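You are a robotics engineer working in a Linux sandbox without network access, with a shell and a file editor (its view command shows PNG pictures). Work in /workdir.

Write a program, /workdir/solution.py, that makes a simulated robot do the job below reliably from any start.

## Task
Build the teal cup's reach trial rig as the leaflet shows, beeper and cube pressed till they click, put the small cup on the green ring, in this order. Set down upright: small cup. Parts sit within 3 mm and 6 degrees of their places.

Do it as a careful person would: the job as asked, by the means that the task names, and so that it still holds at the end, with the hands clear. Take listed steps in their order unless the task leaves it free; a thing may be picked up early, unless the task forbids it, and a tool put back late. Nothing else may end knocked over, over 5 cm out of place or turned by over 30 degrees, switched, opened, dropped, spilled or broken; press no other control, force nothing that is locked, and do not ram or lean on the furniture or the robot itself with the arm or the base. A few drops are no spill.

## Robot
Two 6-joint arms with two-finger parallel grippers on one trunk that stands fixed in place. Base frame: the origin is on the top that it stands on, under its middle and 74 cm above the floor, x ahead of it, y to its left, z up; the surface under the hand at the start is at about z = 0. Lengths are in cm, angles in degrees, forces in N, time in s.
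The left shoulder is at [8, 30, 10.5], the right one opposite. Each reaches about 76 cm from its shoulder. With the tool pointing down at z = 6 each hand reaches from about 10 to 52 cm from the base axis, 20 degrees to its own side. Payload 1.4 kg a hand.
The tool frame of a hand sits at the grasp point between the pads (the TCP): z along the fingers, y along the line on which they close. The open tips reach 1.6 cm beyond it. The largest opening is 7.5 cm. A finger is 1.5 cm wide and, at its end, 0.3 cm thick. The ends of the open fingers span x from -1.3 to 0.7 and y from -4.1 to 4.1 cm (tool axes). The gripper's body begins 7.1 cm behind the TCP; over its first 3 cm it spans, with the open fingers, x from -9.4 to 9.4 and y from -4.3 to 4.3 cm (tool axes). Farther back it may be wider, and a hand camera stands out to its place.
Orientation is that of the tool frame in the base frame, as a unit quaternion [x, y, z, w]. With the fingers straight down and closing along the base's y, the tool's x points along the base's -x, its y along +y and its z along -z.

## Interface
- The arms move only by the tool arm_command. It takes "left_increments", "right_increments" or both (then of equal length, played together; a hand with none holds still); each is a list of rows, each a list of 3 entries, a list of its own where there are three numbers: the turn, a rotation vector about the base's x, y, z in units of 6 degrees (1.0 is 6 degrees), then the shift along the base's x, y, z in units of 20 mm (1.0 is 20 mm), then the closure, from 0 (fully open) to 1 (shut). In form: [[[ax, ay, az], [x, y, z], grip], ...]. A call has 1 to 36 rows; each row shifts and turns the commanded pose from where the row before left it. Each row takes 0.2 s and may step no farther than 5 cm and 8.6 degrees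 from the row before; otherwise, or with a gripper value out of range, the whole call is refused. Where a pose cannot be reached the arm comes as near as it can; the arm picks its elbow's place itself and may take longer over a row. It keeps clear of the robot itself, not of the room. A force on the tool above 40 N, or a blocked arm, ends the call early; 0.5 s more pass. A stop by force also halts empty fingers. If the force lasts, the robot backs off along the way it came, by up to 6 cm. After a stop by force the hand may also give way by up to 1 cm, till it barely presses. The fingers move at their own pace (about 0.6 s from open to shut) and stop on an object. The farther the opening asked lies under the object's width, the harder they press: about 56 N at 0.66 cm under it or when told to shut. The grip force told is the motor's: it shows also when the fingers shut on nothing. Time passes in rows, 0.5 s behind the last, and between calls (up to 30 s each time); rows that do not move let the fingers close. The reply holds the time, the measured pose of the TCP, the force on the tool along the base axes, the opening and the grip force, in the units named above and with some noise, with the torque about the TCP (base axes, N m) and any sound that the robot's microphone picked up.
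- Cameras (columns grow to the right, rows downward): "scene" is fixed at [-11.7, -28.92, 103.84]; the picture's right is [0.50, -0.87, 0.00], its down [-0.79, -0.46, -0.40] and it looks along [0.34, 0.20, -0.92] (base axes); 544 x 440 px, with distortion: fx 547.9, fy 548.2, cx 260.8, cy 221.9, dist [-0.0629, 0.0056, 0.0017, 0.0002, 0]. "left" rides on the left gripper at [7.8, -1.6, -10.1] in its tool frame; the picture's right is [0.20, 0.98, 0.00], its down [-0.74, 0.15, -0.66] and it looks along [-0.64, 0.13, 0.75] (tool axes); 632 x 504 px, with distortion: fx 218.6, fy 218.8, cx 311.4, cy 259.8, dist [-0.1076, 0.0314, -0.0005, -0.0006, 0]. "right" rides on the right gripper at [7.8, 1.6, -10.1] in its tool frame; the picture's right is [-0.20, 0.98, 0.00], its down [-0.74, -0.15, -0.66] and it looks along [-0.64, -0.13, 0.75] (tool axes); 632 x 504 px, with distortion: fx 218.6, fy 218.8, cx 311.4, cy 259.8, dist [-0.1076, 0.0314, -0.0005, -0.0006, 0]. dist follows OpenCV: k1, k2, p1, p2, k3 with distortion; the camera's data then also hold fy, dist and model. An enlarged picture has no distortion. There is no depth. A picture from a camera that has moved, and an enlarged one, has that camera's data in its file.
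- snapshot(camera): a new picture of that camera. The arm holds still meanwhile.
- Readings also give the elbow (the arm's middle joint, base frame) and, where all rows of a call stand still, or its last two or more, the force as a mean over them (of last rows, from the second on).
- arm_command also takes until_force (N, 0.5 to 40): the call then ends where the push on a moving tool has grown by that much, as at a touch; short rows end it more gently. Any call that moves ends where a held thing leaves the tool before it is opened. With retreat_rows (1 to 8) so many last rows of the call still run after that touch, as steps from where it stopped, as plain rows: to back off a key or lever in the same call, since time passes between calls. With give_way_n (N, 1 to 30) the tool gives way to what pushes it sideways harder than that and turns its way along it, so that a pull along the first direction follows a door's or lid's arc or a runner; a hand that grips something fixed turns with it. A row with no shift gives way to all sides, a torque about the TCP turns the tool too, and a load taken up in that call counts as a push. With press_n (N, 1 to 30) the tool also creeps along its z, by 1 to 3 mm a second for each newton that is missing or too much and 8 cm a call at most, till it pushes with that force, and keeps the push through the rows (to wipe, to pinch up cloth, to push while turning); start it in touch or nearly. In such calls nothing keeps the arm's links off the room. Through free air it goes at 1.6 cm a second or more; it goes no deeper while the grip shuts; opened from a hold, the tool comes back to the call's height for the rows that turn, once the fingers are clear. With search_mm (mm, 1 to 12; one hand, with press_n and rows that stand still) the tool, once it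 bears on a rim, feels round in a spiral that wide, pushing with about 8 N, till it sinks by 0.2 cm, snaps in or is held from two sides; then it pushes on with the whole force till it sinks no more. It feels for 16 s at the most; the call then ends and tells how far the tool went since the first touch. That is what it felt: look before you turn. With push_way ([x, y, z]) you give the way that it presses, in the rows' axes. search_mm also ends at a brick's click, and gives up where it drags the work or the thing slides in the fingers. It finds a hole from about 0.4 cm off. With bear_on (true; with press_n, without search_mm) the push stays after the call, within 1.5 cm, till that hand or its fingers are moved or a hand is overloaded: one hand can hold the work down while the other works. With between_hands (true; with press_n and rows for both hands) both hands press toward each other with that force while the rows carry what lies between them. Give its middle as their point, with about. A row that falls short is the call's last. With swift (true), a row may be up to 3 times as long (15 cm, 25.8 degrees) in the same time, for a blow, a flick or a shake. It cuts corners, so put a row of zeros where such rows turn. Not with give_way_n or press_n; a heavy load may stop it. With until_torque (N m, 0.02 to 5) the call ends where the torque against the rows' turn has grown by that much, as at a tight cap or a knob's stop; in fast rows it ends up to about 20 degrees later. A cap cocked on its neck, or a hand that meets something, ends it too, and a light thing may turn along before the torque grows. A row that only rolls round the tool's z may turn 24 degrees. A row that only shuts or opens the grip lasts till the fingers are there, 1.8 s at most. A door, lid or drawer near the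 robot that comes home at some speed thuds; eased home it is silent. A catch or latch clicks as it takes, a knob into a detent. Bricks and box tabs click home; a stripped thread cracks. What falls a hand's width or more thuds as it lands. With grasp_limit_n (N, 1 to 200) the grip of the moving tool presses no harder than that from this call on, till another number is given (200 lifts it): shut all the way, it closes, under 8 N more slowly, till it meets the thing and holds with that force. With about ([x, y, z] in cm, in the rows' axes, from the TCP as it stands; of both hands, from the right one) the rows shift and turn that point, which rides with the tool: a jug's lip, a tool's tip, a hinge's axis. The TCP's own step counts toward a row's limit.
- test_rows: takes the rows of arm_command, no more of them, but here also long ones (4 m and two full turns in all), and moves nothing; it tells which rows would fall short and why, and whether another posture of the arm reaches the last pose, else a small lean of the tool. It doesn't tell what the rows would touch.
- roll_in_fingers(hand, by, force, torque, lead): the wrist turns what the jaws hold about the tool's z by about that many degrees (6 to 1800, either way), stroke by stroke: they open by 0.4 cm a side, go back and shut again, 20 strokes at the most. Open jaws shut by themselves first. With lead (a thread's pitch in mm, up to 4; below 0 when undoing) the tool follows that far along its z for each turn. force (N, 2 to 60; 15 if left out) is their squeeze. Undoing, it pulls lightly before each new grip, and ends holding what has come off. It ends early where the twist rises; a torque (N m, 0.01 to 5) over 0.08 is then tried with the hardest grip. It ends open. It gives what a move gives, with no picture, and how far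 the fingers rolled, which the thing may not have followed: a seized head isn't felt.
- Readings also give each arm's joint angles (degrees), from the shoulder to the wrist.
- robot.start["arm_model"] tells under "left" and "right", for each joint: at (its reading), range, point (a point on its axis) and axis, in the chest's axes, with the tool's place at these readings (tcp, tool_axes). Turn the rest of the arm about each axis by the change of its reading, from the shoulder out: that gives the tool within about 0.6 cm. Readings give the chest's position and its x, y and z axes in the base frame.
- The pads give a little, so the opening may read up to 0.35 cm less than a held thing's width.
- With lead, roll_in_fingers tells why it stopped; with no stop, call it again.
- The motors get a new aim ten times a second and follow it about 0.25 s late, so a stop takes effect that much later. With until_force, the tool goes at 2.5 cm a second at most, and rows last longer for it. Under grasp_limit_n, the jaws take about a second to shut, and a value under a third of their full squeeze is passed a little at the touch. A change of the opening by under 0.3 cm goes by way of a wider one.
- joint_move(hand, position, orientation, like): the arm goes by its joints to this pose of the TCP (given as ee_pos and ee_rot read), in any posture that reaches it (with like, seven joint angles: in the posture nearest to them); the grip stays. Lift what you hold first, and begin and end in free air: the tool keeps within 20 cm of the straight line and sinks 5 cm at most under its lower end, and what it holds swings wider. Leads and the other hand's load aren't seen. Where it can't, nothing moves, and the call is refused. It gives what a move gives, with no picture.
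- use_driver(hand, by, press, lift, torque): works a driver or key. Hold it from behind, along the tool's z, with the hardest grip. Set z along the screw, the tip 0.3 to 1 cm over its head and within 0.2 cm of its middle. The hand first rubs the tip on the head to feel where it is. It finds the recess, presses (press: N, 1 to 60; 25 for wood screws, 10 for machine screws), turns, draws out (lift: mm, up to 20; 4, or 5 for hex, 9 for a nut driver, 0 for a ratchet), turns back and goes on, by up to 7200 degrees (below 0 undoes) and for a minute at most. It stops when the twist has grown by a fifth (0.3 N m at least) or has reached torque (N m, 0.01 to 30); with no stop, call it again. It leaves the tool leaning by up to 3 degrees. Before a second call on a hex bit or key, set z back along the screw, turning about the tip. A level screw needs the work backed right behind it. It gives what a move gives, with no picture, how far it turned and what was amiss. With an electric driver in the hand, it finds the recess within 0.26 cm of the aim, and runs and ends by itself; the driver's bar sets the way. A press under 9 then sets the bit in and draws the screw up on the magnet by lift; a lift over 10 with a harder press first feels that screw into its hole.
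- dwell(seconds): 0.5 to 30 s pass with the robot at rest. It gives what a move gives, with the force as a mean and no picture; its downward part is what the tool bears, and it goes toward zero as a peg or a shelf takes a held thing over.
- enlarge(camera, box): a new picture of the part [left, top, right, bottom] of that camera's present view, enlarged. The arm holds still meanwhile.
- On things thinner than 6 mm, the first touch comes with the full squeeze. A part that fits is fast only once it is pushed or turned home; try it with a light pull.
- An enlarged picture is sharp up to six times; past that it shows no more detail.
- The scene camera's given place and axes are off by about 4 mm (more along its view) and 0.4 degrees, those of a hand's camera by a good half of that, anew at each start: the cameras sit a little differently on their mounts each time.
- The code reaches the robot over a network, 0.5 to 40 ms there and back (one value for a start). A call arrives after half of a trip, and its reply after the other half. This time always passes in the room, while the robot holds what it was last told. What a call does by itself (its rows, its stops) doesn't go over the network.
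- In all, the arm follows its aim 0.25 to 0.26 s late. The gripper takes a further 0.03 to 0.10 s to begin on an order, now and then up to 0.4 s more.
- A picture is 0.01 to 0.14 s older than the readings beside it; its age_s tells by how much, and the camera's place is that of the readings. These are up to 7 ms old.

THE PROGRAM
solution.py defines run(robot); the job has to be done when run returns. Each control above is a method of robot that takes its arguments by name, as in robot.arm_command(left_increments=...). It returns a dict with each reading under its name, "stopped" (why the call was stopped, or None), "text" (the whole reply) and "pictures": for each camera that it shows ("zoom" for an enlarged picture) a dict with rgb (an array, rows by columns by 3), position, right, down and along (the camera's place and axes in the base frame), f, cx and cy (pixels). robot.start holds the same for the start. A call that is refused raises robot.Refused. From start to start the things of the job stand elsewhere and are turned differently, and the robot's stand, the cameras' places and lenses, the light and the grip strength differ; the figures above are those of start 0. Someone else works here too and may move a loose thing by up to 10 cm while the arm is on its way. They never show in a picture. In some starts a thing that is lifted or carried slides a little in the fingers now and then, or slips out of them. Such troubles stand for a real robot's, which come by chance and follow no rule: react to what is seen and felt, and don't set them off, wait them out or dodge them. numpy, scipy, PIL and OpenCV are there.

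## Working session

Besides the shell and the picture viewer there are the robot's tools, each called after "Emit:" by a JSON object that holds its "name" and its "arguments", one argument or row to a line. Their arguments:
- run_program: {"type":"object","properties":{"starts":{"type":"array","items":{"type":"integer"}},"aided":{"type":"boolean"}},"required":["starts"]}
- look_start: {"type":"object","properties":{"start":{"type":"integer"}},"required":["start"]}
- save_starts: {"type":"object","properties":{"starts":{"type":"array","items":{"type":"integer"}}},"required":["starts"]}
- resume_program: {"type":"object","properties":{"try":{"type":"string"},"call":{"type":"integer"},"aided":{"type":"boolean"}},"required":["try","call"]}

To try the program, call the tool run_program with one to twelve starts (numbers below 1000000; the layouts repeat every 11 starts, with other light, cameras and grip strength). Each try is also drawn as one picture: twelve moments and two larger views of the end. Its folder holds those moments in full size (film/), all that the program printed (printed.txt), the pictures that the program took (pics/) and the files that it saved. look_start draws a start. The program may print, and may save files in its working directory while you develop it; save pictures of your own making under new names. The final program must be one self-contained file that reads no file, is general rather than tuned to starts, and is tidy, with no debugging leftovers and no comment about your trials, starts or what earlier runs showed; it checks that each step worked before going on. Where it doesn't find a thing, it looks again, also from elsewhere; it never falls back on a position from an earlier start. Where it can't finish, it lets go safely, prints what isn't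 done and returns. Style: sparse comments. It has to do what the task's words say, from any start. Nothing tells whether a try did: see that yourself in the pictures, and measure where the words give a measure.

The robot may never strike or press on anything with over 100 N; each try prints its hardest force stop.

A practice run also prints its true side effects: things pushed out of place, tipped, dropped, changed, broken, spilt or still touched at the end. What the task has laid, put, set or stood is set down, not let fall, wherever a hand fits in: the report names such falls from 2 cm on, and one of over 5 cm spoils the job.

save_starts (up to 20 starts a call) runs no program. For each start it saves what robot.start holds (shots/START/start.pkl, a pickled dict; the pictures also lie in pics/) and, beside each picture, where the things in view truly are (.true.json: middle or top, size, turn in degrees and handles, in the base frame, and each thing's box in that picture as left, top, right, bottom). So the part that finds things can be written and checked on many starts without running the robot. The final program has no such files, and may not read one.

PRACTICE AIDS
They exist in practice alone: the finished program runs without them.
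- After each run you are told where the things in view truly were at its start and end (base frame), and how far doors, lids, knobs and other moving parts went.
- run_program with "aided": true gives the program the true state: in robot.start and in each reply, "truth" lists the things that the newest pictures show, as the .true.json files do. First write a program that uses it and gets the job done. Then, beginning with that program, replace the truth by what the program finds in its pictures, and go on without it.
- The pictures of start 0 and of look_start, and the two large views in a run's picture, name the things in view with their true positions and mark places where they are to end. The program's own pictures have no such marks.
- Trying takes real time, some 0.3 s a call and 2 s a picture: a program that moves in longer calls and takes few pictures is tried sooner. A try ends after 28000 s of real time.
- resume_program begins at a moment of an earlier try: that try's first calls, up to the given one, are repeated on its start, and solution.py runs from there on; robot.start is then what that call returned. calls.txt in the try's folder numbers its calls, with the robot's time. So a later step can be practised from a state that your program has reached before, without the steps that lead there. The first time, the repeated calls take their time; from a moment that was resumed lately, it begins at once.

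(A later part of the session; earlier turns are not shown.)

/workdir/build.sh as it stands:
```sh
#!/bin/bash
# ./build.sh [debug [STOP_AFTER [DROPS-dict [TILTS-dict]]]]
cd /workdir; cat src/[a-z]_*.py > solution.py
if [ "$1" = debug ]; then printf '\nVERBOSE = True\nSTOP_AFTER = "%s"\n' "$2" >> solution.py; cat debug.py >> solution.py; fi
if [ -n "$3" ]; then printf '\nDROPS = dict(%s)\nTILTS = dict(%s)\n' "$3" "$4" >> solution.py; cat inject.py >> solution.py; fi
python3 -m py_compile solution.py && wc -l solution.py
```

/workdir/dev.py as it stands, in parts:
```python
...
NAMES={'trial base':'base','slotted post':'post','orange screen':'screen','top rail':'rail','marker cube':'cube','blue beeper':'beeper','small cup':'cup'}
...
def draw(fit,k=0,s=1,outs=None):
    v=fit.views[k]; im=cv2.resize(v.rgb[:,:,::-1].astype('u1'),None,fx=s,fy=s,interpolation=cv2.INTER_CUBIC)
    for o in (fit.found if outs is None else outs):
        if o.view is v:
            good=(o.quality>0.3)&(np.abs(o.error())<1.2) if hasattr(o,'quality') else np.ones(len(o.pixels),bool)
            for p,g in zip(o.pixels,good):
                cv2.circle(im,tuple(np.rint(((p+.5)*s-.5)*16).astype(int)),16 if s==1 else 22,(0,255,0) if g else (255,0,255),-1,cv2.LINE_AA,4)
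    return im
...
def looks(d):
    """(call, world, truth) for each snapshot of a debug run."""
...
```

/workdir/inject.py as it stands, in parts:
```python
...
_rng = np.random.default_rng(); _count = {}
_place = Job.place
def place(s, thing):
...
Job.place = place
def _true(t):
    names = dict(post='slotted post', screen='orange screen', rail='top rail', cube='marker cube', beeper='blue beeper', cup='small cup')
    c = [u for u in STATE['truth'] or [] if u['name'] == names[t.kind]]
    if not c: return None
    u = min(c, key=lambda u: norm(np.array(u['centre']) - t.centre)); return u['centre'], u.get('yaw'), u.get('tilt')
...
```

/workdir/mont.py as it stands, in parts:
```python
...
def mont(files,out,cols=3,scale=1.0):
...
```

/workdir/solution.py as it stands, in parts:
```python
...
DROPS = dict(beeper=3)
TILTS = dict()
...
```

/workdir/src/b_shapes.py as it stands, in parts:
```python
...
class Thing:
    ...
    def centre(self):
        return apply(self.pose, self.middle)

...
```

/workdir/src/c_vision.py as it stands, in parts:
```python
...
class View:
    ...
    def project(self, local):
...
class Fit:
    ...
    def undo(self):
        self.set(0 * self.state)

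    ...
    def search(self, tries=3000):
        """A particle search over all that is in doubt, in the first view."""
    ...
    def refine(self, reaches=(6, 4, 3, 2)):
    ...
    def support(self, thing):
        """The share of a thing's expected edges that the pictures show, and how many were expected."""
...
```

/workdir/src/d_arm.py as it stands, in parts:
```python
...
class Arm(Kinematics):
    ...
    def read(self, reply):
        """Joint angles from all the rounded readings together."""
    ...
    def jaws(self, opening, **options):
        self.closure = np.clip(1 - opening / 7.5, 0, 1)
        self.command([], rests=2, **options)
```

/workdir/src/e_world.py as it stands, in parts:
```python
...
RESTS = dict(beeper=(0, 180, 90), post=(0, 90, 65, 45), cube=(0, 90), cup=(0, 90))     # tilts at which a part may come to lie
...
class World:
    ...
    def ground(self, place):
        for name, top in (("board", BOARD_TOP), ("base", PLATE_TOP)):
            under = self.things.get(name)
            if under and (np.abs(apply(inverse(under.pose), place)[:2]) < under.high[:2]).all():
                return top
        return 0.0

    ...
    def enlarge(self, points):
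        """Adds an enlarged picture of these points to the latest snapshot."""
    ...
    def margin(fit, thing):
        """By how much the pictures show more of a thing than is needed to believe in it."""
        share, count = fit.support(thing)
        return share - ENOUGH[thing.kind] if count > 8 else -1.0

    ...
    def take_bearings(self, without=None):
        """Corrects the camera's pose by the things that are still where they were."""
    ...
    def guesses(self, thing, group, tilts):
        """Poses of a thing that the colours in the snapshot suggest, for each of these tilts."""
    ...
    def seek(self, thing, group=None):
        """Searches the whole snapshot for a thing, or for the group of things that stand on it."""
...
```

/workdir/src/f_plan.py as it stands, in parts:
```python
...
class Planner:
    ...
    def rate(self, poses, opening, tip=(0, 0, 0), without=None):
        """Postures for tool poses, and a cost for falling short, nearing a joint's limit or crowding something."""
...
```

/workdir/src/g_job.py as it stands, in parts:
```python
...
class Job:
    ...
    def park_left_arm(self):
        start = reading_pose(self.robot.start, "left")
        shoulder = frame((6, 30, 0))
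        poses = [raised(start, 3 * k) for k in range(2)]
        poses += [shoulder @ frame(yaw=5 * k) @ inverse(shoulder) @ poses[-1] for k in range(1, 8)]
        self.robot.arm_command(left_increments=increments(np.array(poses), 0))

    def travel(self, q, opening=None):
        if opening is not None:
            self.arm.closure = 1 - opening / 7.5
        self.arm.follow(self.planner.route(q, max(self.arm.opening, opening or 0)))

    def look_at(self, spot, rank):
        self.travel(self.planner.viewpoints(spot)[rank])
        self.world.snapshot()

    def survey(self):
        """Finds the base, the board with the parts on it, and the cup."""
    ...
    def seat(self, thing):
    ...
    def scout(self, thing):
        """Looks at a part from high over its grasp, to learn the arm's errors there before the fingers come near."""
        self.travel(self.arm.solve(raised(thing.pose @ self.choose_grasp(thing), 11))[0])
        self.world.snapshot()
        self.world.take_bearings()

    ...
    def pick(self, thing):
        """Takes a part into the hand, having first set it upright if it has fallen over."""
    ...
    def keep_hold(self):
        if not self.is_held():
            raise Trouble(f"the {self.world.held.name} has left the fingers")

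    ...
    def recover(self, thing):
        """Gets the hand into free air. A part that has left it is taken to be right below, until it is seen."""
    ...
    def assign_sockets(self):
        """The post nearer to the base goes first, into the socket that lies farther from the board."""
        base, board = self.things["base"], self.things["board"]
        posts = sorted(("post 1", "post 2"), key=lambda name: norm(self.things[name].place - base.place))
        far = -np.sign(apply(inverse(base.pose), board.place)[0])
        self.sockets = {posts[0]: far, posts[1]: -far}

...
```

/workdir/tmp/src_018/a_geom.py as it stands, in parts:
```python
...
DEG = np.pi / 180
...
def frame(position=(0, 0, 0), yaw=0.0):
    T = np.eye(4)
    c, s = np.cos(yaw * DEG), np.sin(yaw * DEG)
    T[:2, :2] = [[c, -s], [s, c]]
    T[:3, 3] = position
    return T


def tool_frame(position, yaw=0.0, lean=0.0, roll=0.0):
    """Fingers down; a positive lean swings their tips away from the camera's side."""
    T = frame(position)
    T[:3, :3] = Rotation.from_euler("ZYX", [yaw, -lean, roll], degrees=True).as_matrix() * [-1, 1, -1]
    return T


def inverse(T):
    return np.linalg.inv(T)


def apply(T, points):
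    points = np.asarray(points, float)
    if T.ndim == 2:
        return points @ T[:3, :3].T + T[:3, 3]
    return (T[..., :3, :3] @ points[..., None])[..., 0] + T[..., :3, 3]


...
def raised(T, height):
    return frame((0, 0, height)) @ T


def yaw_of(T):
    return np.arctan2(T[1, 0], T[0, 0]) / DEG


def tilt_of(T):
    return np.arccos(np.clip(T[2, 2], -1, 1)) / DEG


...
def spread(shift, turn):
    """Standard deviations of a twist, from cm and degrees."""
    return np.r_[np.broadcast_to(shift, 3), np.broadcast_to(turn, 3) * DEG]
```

Emit:
{"name": "run_program", "arguments": {
  "starts": [0,3,8],
  "aided": true
}}

```text
start 0: the program ran to its end; ended at 161 s after 48 calls; force stops 0; side effects: none; picture: runs/021_start0/film.png
truly, at the start (base frame, cm): trial base middle [25.5, -19.3, 1.8], turned -93.0 degrees; slotted post middle [24.1, 17.8, 6.3], turned -102.0 degrees; slotted post middle [22.8, 11.4, 6.3], turned -102.0 degrees; orange screen middle [28.8, 8.1, 4.6], turned -102.0 degrees; top rail middle [15.8, 11.8, 2.3], turned -102.0 degrees; marker cube middle [21.7, 6.0, 2.6], turned -102.0 degrees; blue beeper middle [20.4, -0.3, 2.0], turned -102.0 degrees; small cup middle [27.1, -42.5, 4.1], turned -129.0 degrees; green ring top [22.8, -23.1, 1.4], turned -93.0 degrees; yellow wooden block middle [33.0, 29.0, 2.0], turned -76.0 degrees; red tomato tub middle [45.9, -42.2, 4.1], turned -41.0 degrees; blue wooden block middle [28.0, 40.0, 2.0], turned -93.0 degrees; trial rig leaflet middle [53.0, 16.5, 13.3], turned -90.0 degrees; microphone mute button middle [50.6, -16.0, 4.3], slid to -0.0 (shut 0.0, open 0.2); microphone middle [47.5, -14.4, 2.8], turned -26.0 degrees; red wooden block middle [23.0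, 32.0, 2.0], turned -110.0 degrees
truly, at the end (base frame, cm): trial base middle [25.5, -19.3, 1.8], turned -93.0 degrees; slotted post middle [24.1, 17.8, 6.3], turned -102.0 degrees; slotted post middle [22.8, 11.4, 6.3], turned -102.0 degrees; orange screen middle [28.8, 8.1, 4.6], turned -102.0 degrees; top rail middle [15.8, 11.8, 2.3], turned -102.0 degrees; marker cube middle [21.7, 6.0, 2.6], turned -102.0 degrees; blue beeper middle [9.1, -5.4, 2.0], turned 179.0 degrees; small cup middle [27.1, -42.5, 4.1], turned -129.0 degrees; green ring top [22.8, -23.1, 1.4], turned -93.0 degrees; blue wooden block middle [28.0, 40.0, 2.0], turned -93.0 degrees; green wooden block middle [22.0, 50.0, 2.0], turned -59.0 degrees; yellow corn tub middle [23.0, 62.0, 2.8], turned -60.0 degrees; cereal bowl middle [52.0, 47.0, 3.4], turned -90.0 degrees; yellow wooden block middle [33.0, 29.0, 2.0], turned -76.0 degrees; red wooden block middle [23.0, 32.0, 2.0], turned -110.0 degrees; foam windscreen middle [42.0, -11.7, 3.7], turned -26.0 degrees
truly, parts that move: microphone mute button slides from 0 (shut) to 2 (open) mm: -0 at the start, -0 to -0 on the way, -0 at the end
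OK    !! DROP beeper 19 [24.8 -9.2  5.5] 62
the beeper has left the fingers; trying again
   !! recover beeper 22
   !! look_at 25
   !! look_at 27
   !! look_at 29
   !! look_at 31
   !! find beeper
   !! look_at 33
   !! look_at 35
   !! look_at 37
   !! look_at 39
   !! look_at 41
   !! look_at 43
   !! look_at 45
Stopped: the beeper was not found.
Not in place: post 1, post 2, cube, beeper, screen, rail, cup

start 3: the program ran to its end; ended at 192 s after 76 calls; force stops 0; side effects: none; picture: runs/021_start3/film.png
truly, at the start (base frame, cm): trial base middle [22.6, -44.6, 1.8], turned -107.0 degrees; slotted post middle [21.5, -2.6, 6.3], turned -90.0 degrees; slotted post middle [21.5, -9.1, 6.3], turned -90.0 degrees; orange screen middle [27.9, -11.1, 4.6], turned -90.0 degrees; top rail middle [14.4, -10.1, 2.3], turned -90.0 degrees; marker cube middle [21.4, -14.6, 2.6], turned -90.0 degrees; blue beeper middle [21.4, -21.1, 2.0], turned -90.0 degrees; small cup middle [25.6, -67.4, 4.1], turned -95.0 degrees; green ring top [19.0, -47.7, 1.4], turned -107.0 degrees; foam windscreen middle [42.0, -31.7, 3.7], turned -26.0 degrees; microphone middle [47.5, -34.4, 2.8], turned -26.0 degrees; microphone mute button middle [50.6, -36.0, 4.3], slid to -0.0 (shut 0.0, open 0.2); cereal bowl middle [52.0, 27.0, 3.4], turned -90.0 degrees; blue wooden block middle [28.0, 20.0, 2.0], turned -93.0 degrees; green wooden block middle [22.0, 30.0, 2.0], turned -59.0 degrees; yellow corn tub middle [23.0, 42.0, 2.8], turned -60.0 degrees
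truly, at the end (base frame, cm): trial base middle [22.6, -44.6, 1.8], turned -107.0 degrees; slotted post middle [21.5, -2.6, 6.3], turned -90.0 degrees; slotted post middle [21.5, -9.1, 6.3], turned -90.0 degrees; orange screen middle [27.9, -11.1, 4.6], turned -90.0 degrees; top rail middle [14.4, -10.1, 2.3], turned -90.0 degrees; marker cube middle [21.4, -14.6, 2.6], turned -90.0 degrees; blue beeper middle [36.4, -51.3, 1.2], turned -37.0 degrees; small cup middle [25.6, -67.4, 4.1], turned -95.0 degrees; green ring top [19.0, -47.7, 1.4], turned -107.0 degrees; yellow corn tub middle [23.0, 42.0, 2.8], turned -60.0 degrees; grey tray middle [47.0, 53.0, 1.8], turned 0.0 degrees; green wooden block middle [22.0, 30.0, 2.0], turned -59.0 degrees; foam windscreen middle [42.0, -31.7, 3.7], turned -26.0 degrees; red tomato tub middle [41.4, -59.6, 4.1], turned 25.0 degrees; cereal bowl middle [52.0, 27.0, 3.4], turned -90.0 degrees; blue wooden block middle [28.0, 20.0, 2.0], turned -93.0 degrees
truly, parts that move: microphone mute button slides from 0 (shut) to 2 (open) mm: -0 at the start, -0 to -0 on the way, -0 at the end
OK    !! DROP beeper 16 [ 22.8 -36.6   6.8] 52
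the beeper has left the fingers; trying again
   !! recover beeper 19
   !! look_at 22
   !! look_at 24
   !! look_at 26
   !! look_at 28
   !! find beeper
   !! look_at 30
   !! EXAM 33 beeper [ 17.6 -43.3   2.7] 180 True true ([16.8, -43.5, 3.0], 45.0, 167)
   !! RIGHT 48 > -34 at [ 13. -66.   2.] tilt 98
   !! 41 arm_command stopped in row 5 (right hand): the held thing left the tool; the commanded pose is now the measuredthe arm was stopped: stopped in row 5 (right hand): the held thing left the tool; the commanded pose is now the measured   !! recover beeper 41
   !! look_at 43
   !! find beeper
   !! look_at 45
   !! EXAM 48 beeper [ 17.3 -43

start 8: the program ran to its end; ended at 153 s after 85 calls; force stops 0; side effects: none; picture: runs/021_start8/film.png
truly, at the start (base frame, cm): trial base middle [23.4, -36.0, 1.8], turned -92.0 degrees; slotted post middle [22.3, 5.3, 6.3], turned -102.0 degrees; slotted post middle [21.0, -1.1, 6.3], turned -102.0 degrees; orange screen middle [27.0, -4.4, 4.6], turned -102.0 degrees; top rail middle [14.0, -0.7, 2.3], turned -102.0 degrees; marker cube middle [19.9, -6.5, 2.6], turned -102.0 degrees; blue beeper middle [18.6, -12.8, 2.0], turned -102.0 degrees; small cup middle [23.9, -56.7, 4.1], turned -82.0 degrees; green ring top [20.8, -39.9, 1.4], turned -92.0 degrees; foam windscreen middle [42.0, -21.7, 3.7], turned -26.0 degrees; microphone middle [47.5, -24.4, 2.8], turned -26.0 degrees; microphone mute button middle [50.6, -26.0, 4.3], slid to -0.0 (shut 0.0, open 0.2); blue wooden block middle [28.0, 30.0, 2.0], turned -93.0 degrees; yellow wooden block middle [33.0, 19.0, 2.0], turned -76.0 degrees; cereal bowl middle [52.0, 37.0, 3.4], turned -90.0 degrees; red wooden block middle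 [23.0, 22.0, 2.0], turned -110.0 degrees
truly, at the end (base frame, cm): trial base middle [23.4, -36.0, 1.8], turned -92.0 degrees; slotted post middle [22.3, 5.3, 6.3], turned -102.0 degrees; slotted post middle [21.0, -1.1, 6.3], turned -102.0 degrees; orange screen middle [27.0, -4.4, 4.6], turned -102.0 degrees; top rail middle [14.0, -0.7, 2.3], turned -102.0 degrees; marker cube middle [19.9, -6.5, 2.6], turned -102.0 degrees; blue beeper middle [21.4, -20.1, 1.2], turned -121.0 degrees; small cup middle [23.9, -56.7, 4.1], turned -82.0 degrees; green ring top [20.8, -39.9, 1.4], turned -92.0 degrees; yellow corn tub middle [23.0, 52.0, 2.8], turned -60.0 degrees; green wooden block middle [22.0, 40.0, 2.0], turned -59.0 degrees; grey tray middle [47.0, 63.0, 1.8], turned 0.0 degrees; blue wooden block middle [28.0, 30.0, 2.0], turned -93.0 degrees; cereal bowl middle [52.0, 37.0, 3.4], turned -90.0 degrees; red wooden block middle [23.0, 22.0, 2.0], turned -110.0 degrees; foam windscreen middle [42.0, -21.7, 3.7], turned -26.0 degrees
truly, parts that move: microphone mute button slides from 0 (shut) to 2 (open) mm: -0 at the start, -0 to -0 on the way, -0 at the end
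OK    !! DROP beeper 15 [ 19.8 -15.8   3.5] 50
the beeper has left the fingers; trying again
   !! recover beeper 18
   !! look_at 21
   !! look_at 23
   !! look_at 25
   !! look_at 27
   !! find beeper
   !! look_at 29
   !! EXAM 32 beeper [ 19.3 -15.5   2. ] 0 False true ([19.0, -15.4, 2.0], -84.0, 0)
   !! DROP beeper 44 [ 20.6 -19.9   5.1] 54
the beeper has left the fingers; trying again
   !! recover beeper 47
   !! look_at 50
   !! look_at 52
   !! look_at 54
   !! look_at 56
   !! find beeper
   !! look_at 58
   !! EXAM 61 beeper [ 21.4 -17.7   1.2] 0 False true ([20.9, -17.4, 1.6], -102.0, 15)
   !! SLID beeper [  0.3    0.01  -0.52  -0.1  -10.87  -0.02]
   !! DROP beeper 72 [ 20.4 -25.
```

```bash
cd /workdir && for s in 0 3 8; do echo "--- $s"; grep -E '!!|trying|Stopped|==' runs/021_start$s/debug.txt | cut -c1-200; done; ls runs/021_start0/pics | head -50
```

```text
--- 0
== pick beeper call 7 t=26.6 cpu=18
   !! DROP beeper 19 [24.8 -9.2  5.5] 62
== place beeper call 21 t=45.8 cpu=22
the beeper has left the fingers; trying again
   !! recover beeper 22
   !! look_at 25
   !! look_at 27
   !! look_at 29
== pick beeper call 31 t=62.2 cpu=27
   !! look_at 31
   !! find beeper
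   !! look_at 33
   !! look_at 35
   !! look_at 37
   !! look_at 39
   !! look_at 41
   !! look_at 43
   !! look_at 45
Stopped: the beeper was not found.
--- 3
== pick beeper call 5 t=19.2 cpu=13
   !! DROP beeper 16 [ 22.8 -36.6   6.8] 52
== place beeper call 18 t=37.3 cpu=17
the beeper has left the fingers; trying again
   !! recover beeper 19
   !! look_at 22
   !! look_at 24
   !! look_at 26
== pick beeper call 28 t=54.5 cpu=22
   !! look_at 28
   !! find beeper
   !! look_at 30
   !! EXAM 33 beeper [ 17.6 -43.3   2.7] 180 True true ([16.8, -43.5, 3.0], 45.0, 167)
   !! RIGHT 48 > -34 at [ 13. -66.   2.] tilt 98
   !! 41 arm_command stopped in row 5 (right hand): the held thing left the tool; the commanded pose is now the measured one ['stopped in row 5 (right hand): the held thing left the tool; the commande
the arm was stopped: stopped in row 5 (right hand): the held thing left the tool; the commanded pose is now the measured one; trying again
   !! recover beeper 41
== pick beeper call 43 t=92.0 cpu=42
   !! look_at 43
   !! find beeper
   !! look_at 45
   !! EXAM 48 beeper [ 17.3 -43.4   2.6] 180 True true ([16.7, -43.5, 3.0], 39.0, 167)
   !! RIGHT 48 > -34 at [ 18. -63.   2.] tilt 98
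   !! SLID beeper [ 0.12 -0.03 -0.23 -0.15 -3.72  0.19]
   !! 61 arm_command stopped in row 20 (right hand): the held thing left the tool; the commanded pose is now the measured one ['stopped in row 20 (right hand): the held thing left the tool; the comman
the arm was stopped: stopped in row 20 (right hand): the held thing left the tool; the commanded pose is now the measured one; trying again
   !! recover beeper 61
== pick beeper call 63 t=137.9 cpu=63
   !! look_at 63
   !! find beeper
   !! look_at 65
   !! EXAM 68 beeper [ 37.2 -50.1   1.1] 180 True true ([36.4, -51.3, 1.2], -37.0, 180)
   !! RIGHT -32 > 50 at [ 13. -58.   2.] tilt 98
the arm was held up; trying again
   !! recover beeper 69
== pick beeper call 70 t=165.7 cpu=79
   !! look_at 70
   !! EXAM 73 beeper [ 37.2 -50.1   1.1] 180 True true ([36.4, -51.3, 1.2], -37.0, 180)
   !! RIGHT -32 > 50 at [ 13. -58.   2.] tilt 98
the arm was held up; trying again
   !! recover beeper 74
Stopped: the beeper could not be put in its place.
--- 8
== pick beeper call 5 t=19.1 cpu=13
   !! DROP beeper 15 [ 19.8 -15.8   3.5] 50
== place beeper call 17 t=35.2 cpu=17
the beeper has left the fingers; trying again
   !! recover beeper 18
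   !! look_at 21
   !! look_at 23
   !! look_at 25
== pick beeper call 27 t=52.6 cpu=21
   !! look_at 27
   !! find beeper
   !! look_at 29
   !! EXAM 32 beeper [ 19.3 -15.5   2. ] 0 False true ([19.0, -15.4, 2.0], -84.0, 0)
   !! DROP beeper 44 [ 20.6 -19.9   5.1] 54
== place beeper call 46 t=83.2 cpu=32
the beeper has left the fingers; trying again
   !! recover beeper 47
   !! look_at 50
   !! look_at 52
   !! look_at 54
== pick beeper call 56 t=101.3 cpu=37
   !! look_at 56
   !! find beeper
   !! look_at 58
   !! EXAM 61 beeper [ 21.4 -17.7   1.2] 0 False true ([20.9, -17.4, 1.6], -102.0, 15)
   !! SLID beeper [  0.3    0.01  -0.52  -0.1  -10.87  -0.02]
   !! DROP beeper 72 [ 20.4 -25.    5.1] 51
== place beeper call 74 t=131.4 cpu=49
the beeper has left the fingers; trying again
   !! recover beeper 75
   !! look_at 78
   !! look_at 80
   !! look_at 82
Stopped: the beeper could not be put in its place.
000_left.json
000_left.png
000_right.json
000_right.png
000_scene.json
000_scene.png
003_right.json
003_right.png
006_right.json
006_right.png
009_right.json
009_right.png
011_right.json
011_right.png
012_zoom.json
012_zoom.png
016_right.json
016_right.png
022_right.json
022_right.png
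031_right.json
031_right.png
034_right.json
034_right.png
036_right.json
036_right.png
039_right.json
039_right.png
041_right.json
041_right.png
044_right.json
044_right.png
047_right.json
047_right.png
050_right.json
050_right.png
053_right.json
053_right.png
056_right.json
056_right.png
059_right.json
059_right.png
062_right.json
062_right.png
```

```bash
cd /workdir && cat mont.py | head -30; python3 - <<'E'
import cv2,glob,numpy as np
fs=sorted(glob.glob('runs/021_start0/pics/*_right.png'))[-10:-1]
print(fs)
ims=[cv2.resize(cv2.imread(f),None,fx=.75,fy=.75) for f in fs]
cv2.imwrite('tmp/m.png',np.vstack([np.hstack(ims[i:i+3]) for i in (0,3,6)]))
E
```

```text
import cv2,sys,numpy as np
def mont(files,out,cols=3,scale=1.0):
    ims=[cv2.imread(f) if isinstance(f,str) else f for f in files]
    if scale!=1: ims=[cv2.resize(i,None,fx=scale,fy=scale,interpolation=cv2.INTER_AREA if scale<1 else cv2.INTER_CUBIC) for i in ims]
    h=max(i.shape[0] for i in ims); w=max(i.shape[1] for i in ims)
    rows=(len(ims)+cols-1)//cols
    M=np.zeros((rows*h,cols*w,3),np.uint8)
    for k,i in enumerate(ims):
        M[k//cols*h:k//cols*h+i.shape[0],k%cols*w:k%cols*w+i.shape[1]]=i
    cv2.imwrite(out,M)
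if __name__=='__main__':
    mont(sys.argv[4:],sys.argv[1],int(sys.argv[2]),float(sys.argv[3]))
['runs/021_start0/pics/036_right.png', 'runs/021_start0/pics/039_right.png', 'runs/021_start0/pics/041_right.png', 'runs/021_start0/pics/044_right.png', 'runs/021_start0/pics/047_right.png', 'runs/021_start0/pics/050_right.png', 'runs/021_start0/pics/053_right.png', 'runs/021_start0/pics/056_right.png', 'runs/021_start0/pics/059_right.png']
```

View /workdir/tmp/m.png

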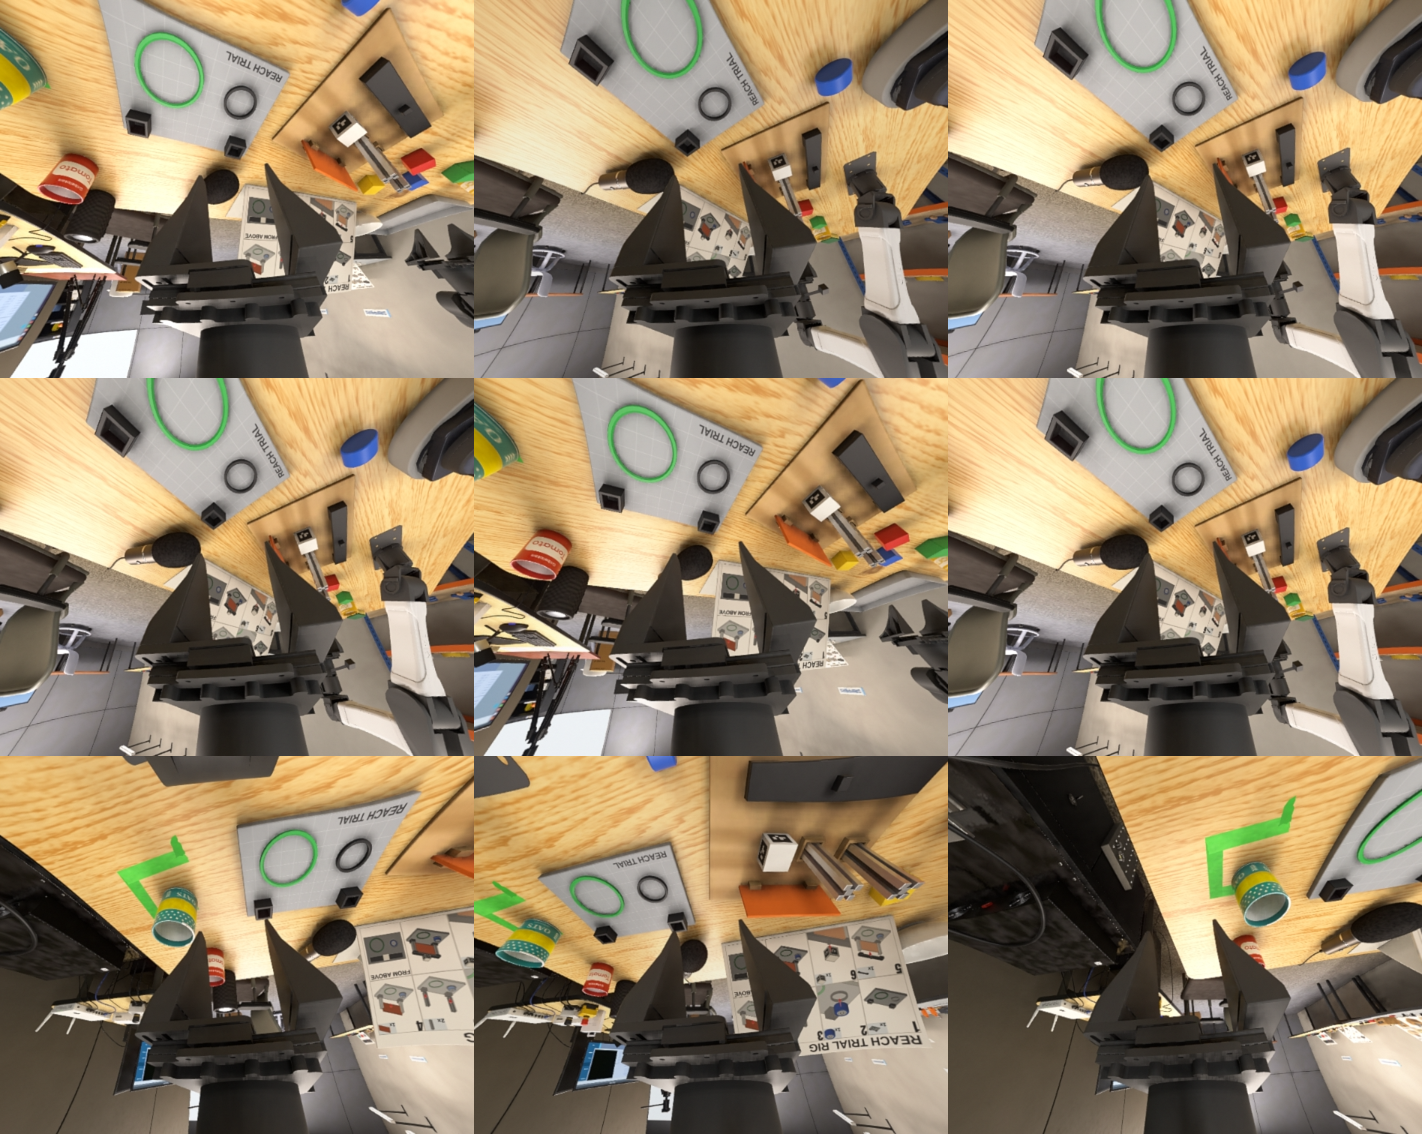

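```bash
cd /workdir && cat > t39.py <<'E'
# replay seek for a strayed part: t39.py RUN CALL NAME
from dev import *
d,call,name='runs/'+sys.argv[1],int(sys.argv[2]),sys.argv[3]
for c,s,make,truth in looks(d):
    if c==call:
        w=make(); t=w.things[name]; t.carrier=None; t.strayed=True
        print([(u['centre'],u.get('yaw'),u.get('tilt')) for u in truth if NAMES.get(u['name'])==t.kind])
        w.take_bearings(t); t0=time.time(); ims=[]
        for pose in list(w.guesses(t,[t],RESTS.get(t.kind,[0]))):
            t.pose=pose; p0=t.centre.copy(); own={t: spread([0.8, 0.8, 0.4], [3, 3, 6])}
            fit=w.fit([t],own).search().refine(); print(p0,round(tilt_of(pose)),round(yaw_of(pose)),'->',t.centre,round(tilt_of(t.pose)),np.array(fit.support(t)),round(w.margin(fit,t),2))
            im=draw(fit,0,3); px=w.views[0].project(apply(inverse(fit.camera),t.centre))*3; x,y=np.clip(px,150,np.array(im.shape[1::-1])-150).astype(int); ims.append(im[y-150:y+150,x-150:x+150])
            fit.undo()
        print(time.time()-t0); mont(ims,'tmp/m.png',4)
E
grep -n 'look_at\|find' runs/021_start0/debug.txt | head -20; OMP_NUM_THREADS=1 python3 t39.py 021_start0 33 beeper
```

```text
43:   !! look_at 25
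48:   !! look_at 27
53:   !! look_at 29
57:   !! look_at 31
61:   !! find beeper
74:   !! look_at 33
89:   !! look_at 35
102:   !! look_at 37
116:   !! look_at 39
129:   !! look_at 41
144:   !! look_at 43
157:   !! look_at 45
[([9.1, -5.4, 2.0], 179.0, 90)]
[ 8.97 -4.52  1.19] 0 102 -> [ 9.   -4.4   1.23] 0 [ 0.2 58.1] -0.2
[ 19.65 -16.92   2.58] 0 90 -> [ 19.74 -16.95   2.58] 0 [ 0.   56.75] -0.4
[ 21.16 -22.47   2.58] 0 -129 -> [ 21.16 -22.45   2.59] 0 [ 0. 35.] -0.4
[ 21.53 -17.18   2.58] 0 14 -> [ 21.47 -17.33   2.57] 0 [ 0.01 55.75] -0.39
[ 23.2  -21.53   2.58] 0 103 -> [ 23.14 -21.5    2.58] 0 [ 0.01 57.4 ] -0.39
[ 8.59 -3.78  1.19] 180 109 -> [ 8.85 -4.19  1.11] 180 [ 0.37 18.1 ] -0.03
[ 8.92 -4.89  1.19] 180 -164 -> [ 8.93 -4.67  1.18] 180 [ 0.33 26.1 ] -0.07
[ 9.01 -5.19  1.96] 90 -105 -> [ 9.12 -5.17  1.99] 90 [ 0.35 48.4 ] -0.05
[ 19.73 -17.74   3.36] 90 -151 -> [ 19.22 -18.03   3.35] 90 [ 0.02 40.35] -0.38
[ 19.2  -15.76   3.36] 90 -85 -> [ 19.2  -15.76   3.36] 90 [ 0.01 44.75] -0.39
[ 31.46 -22.98   3.36] 90 119 -> [ 31.46 -22.98   3.36] 90 [ 0.  41.4] -0.4
[ 32.65 -19.6    3.36] 90 172 -> [ 32.63 -19.6    3.36] 90 [ 0.   49.75] -0.4
8.700736045837402
```

```bash
cd /workdir && python3 - <<'E'
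s=open('inject.py').read()
a=s.index("_place = Job.place"); b=s.index("def _true")
new='''def _drop(s, thing):
    arm, world = s.arm, s.world
    a, b = thing.place.copy(), s.seat(thing)[:3, 3]
    for _ in range(300):
        p = a + _rng.uniform(0.1, 0.9) * (b - a) + _rng.normal(size=3) * 2
        p[2] = world.ground(p) + _rng.uniform(1.5, 3.5) + 1.0
        T = arm.now @ frame(s.tip); yaw = np.arctan2(-T[0, 1], T[1, 1]) / DEG + _rng.normal() * 20
        tilt = _rng.uniform(*TILTS.get(thing.kind, (10, 30) if thing.kind == 'post' else (50, 75)))
        pose = frame(p, yaw) @ tool_frame((0, 0, 0), 0, -np.arcsin(inverse(world.grip)[2, 0]) / DEG + tilt * _rng.choice([1, 1, -1])) @ frame(-apply(world.grip, thing.middle))
        pose = raised(pose, thing.middle[2] * np.cos(tilt * DEG))
        q, cost = s.planner.rate(pose[None], 7.5)
        if cost[0] < 0.5: break
    s.travel(q[0]); print('   !! DROP', thing.name, STATE['call'], p.round(1), round(tilt))
    arm.jaws(7.5); arm.jaws(0); s.turn = None
_place = Job.place
def place(s, thing):
    k = _count[thing.kind] = _count.get(thing.kind, 0) + 1
    if k <= DROPS.get(thing.kind, 0):
        _drop(s, thing); s.keep_hold()
    _place(s, thing)
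Job.place = place
def scatter(s):
    s.park_left_arm(); s.survey(); s.assign_sockets(); s.scout(s.things['beeper'])
    for name in ('beeper', 'cube', *s.sockets, 'cup'):
        t = s.things[name]
        try:
            s.pick(t); _drop(s, t); s.recover(t); s.arm.jaws(6)
            for rank in (0, 1): s.look_at(t.centre, rank); s.world.take_bearings(t); print('   !! DATA', STATE['call'], name)
            u = _true(t)
            if u:
                t.pose = frame((*u[0][:2], 0)); s.look_at(np.array(u[0]), 0); s.world.take_bearings(t); print('   !! DATA', STATE['call'], name)
                s.world.enlarge(np.array(u[0]) + 1.0 * t.radius * np.vstack([np.eye(3), -np.eye(3)]))
                if s.world.seek(t): print('   !! SEEK', t.centre.round(1), round(tilt_of(t.pose)), 'true', u)
                else: print('   !! NOSEEK true', u)
        except (Trouble, Lost) as e: print('   !! FAIL', e); s.recover(t)
if DROPS.get('scatter'): Job.build = scatter
'''
open('inject.py','w').write(s[:a]+new+s[b:])
E
./build.sh debug none "scatter=1"
```

```text
1852 solution.py
```

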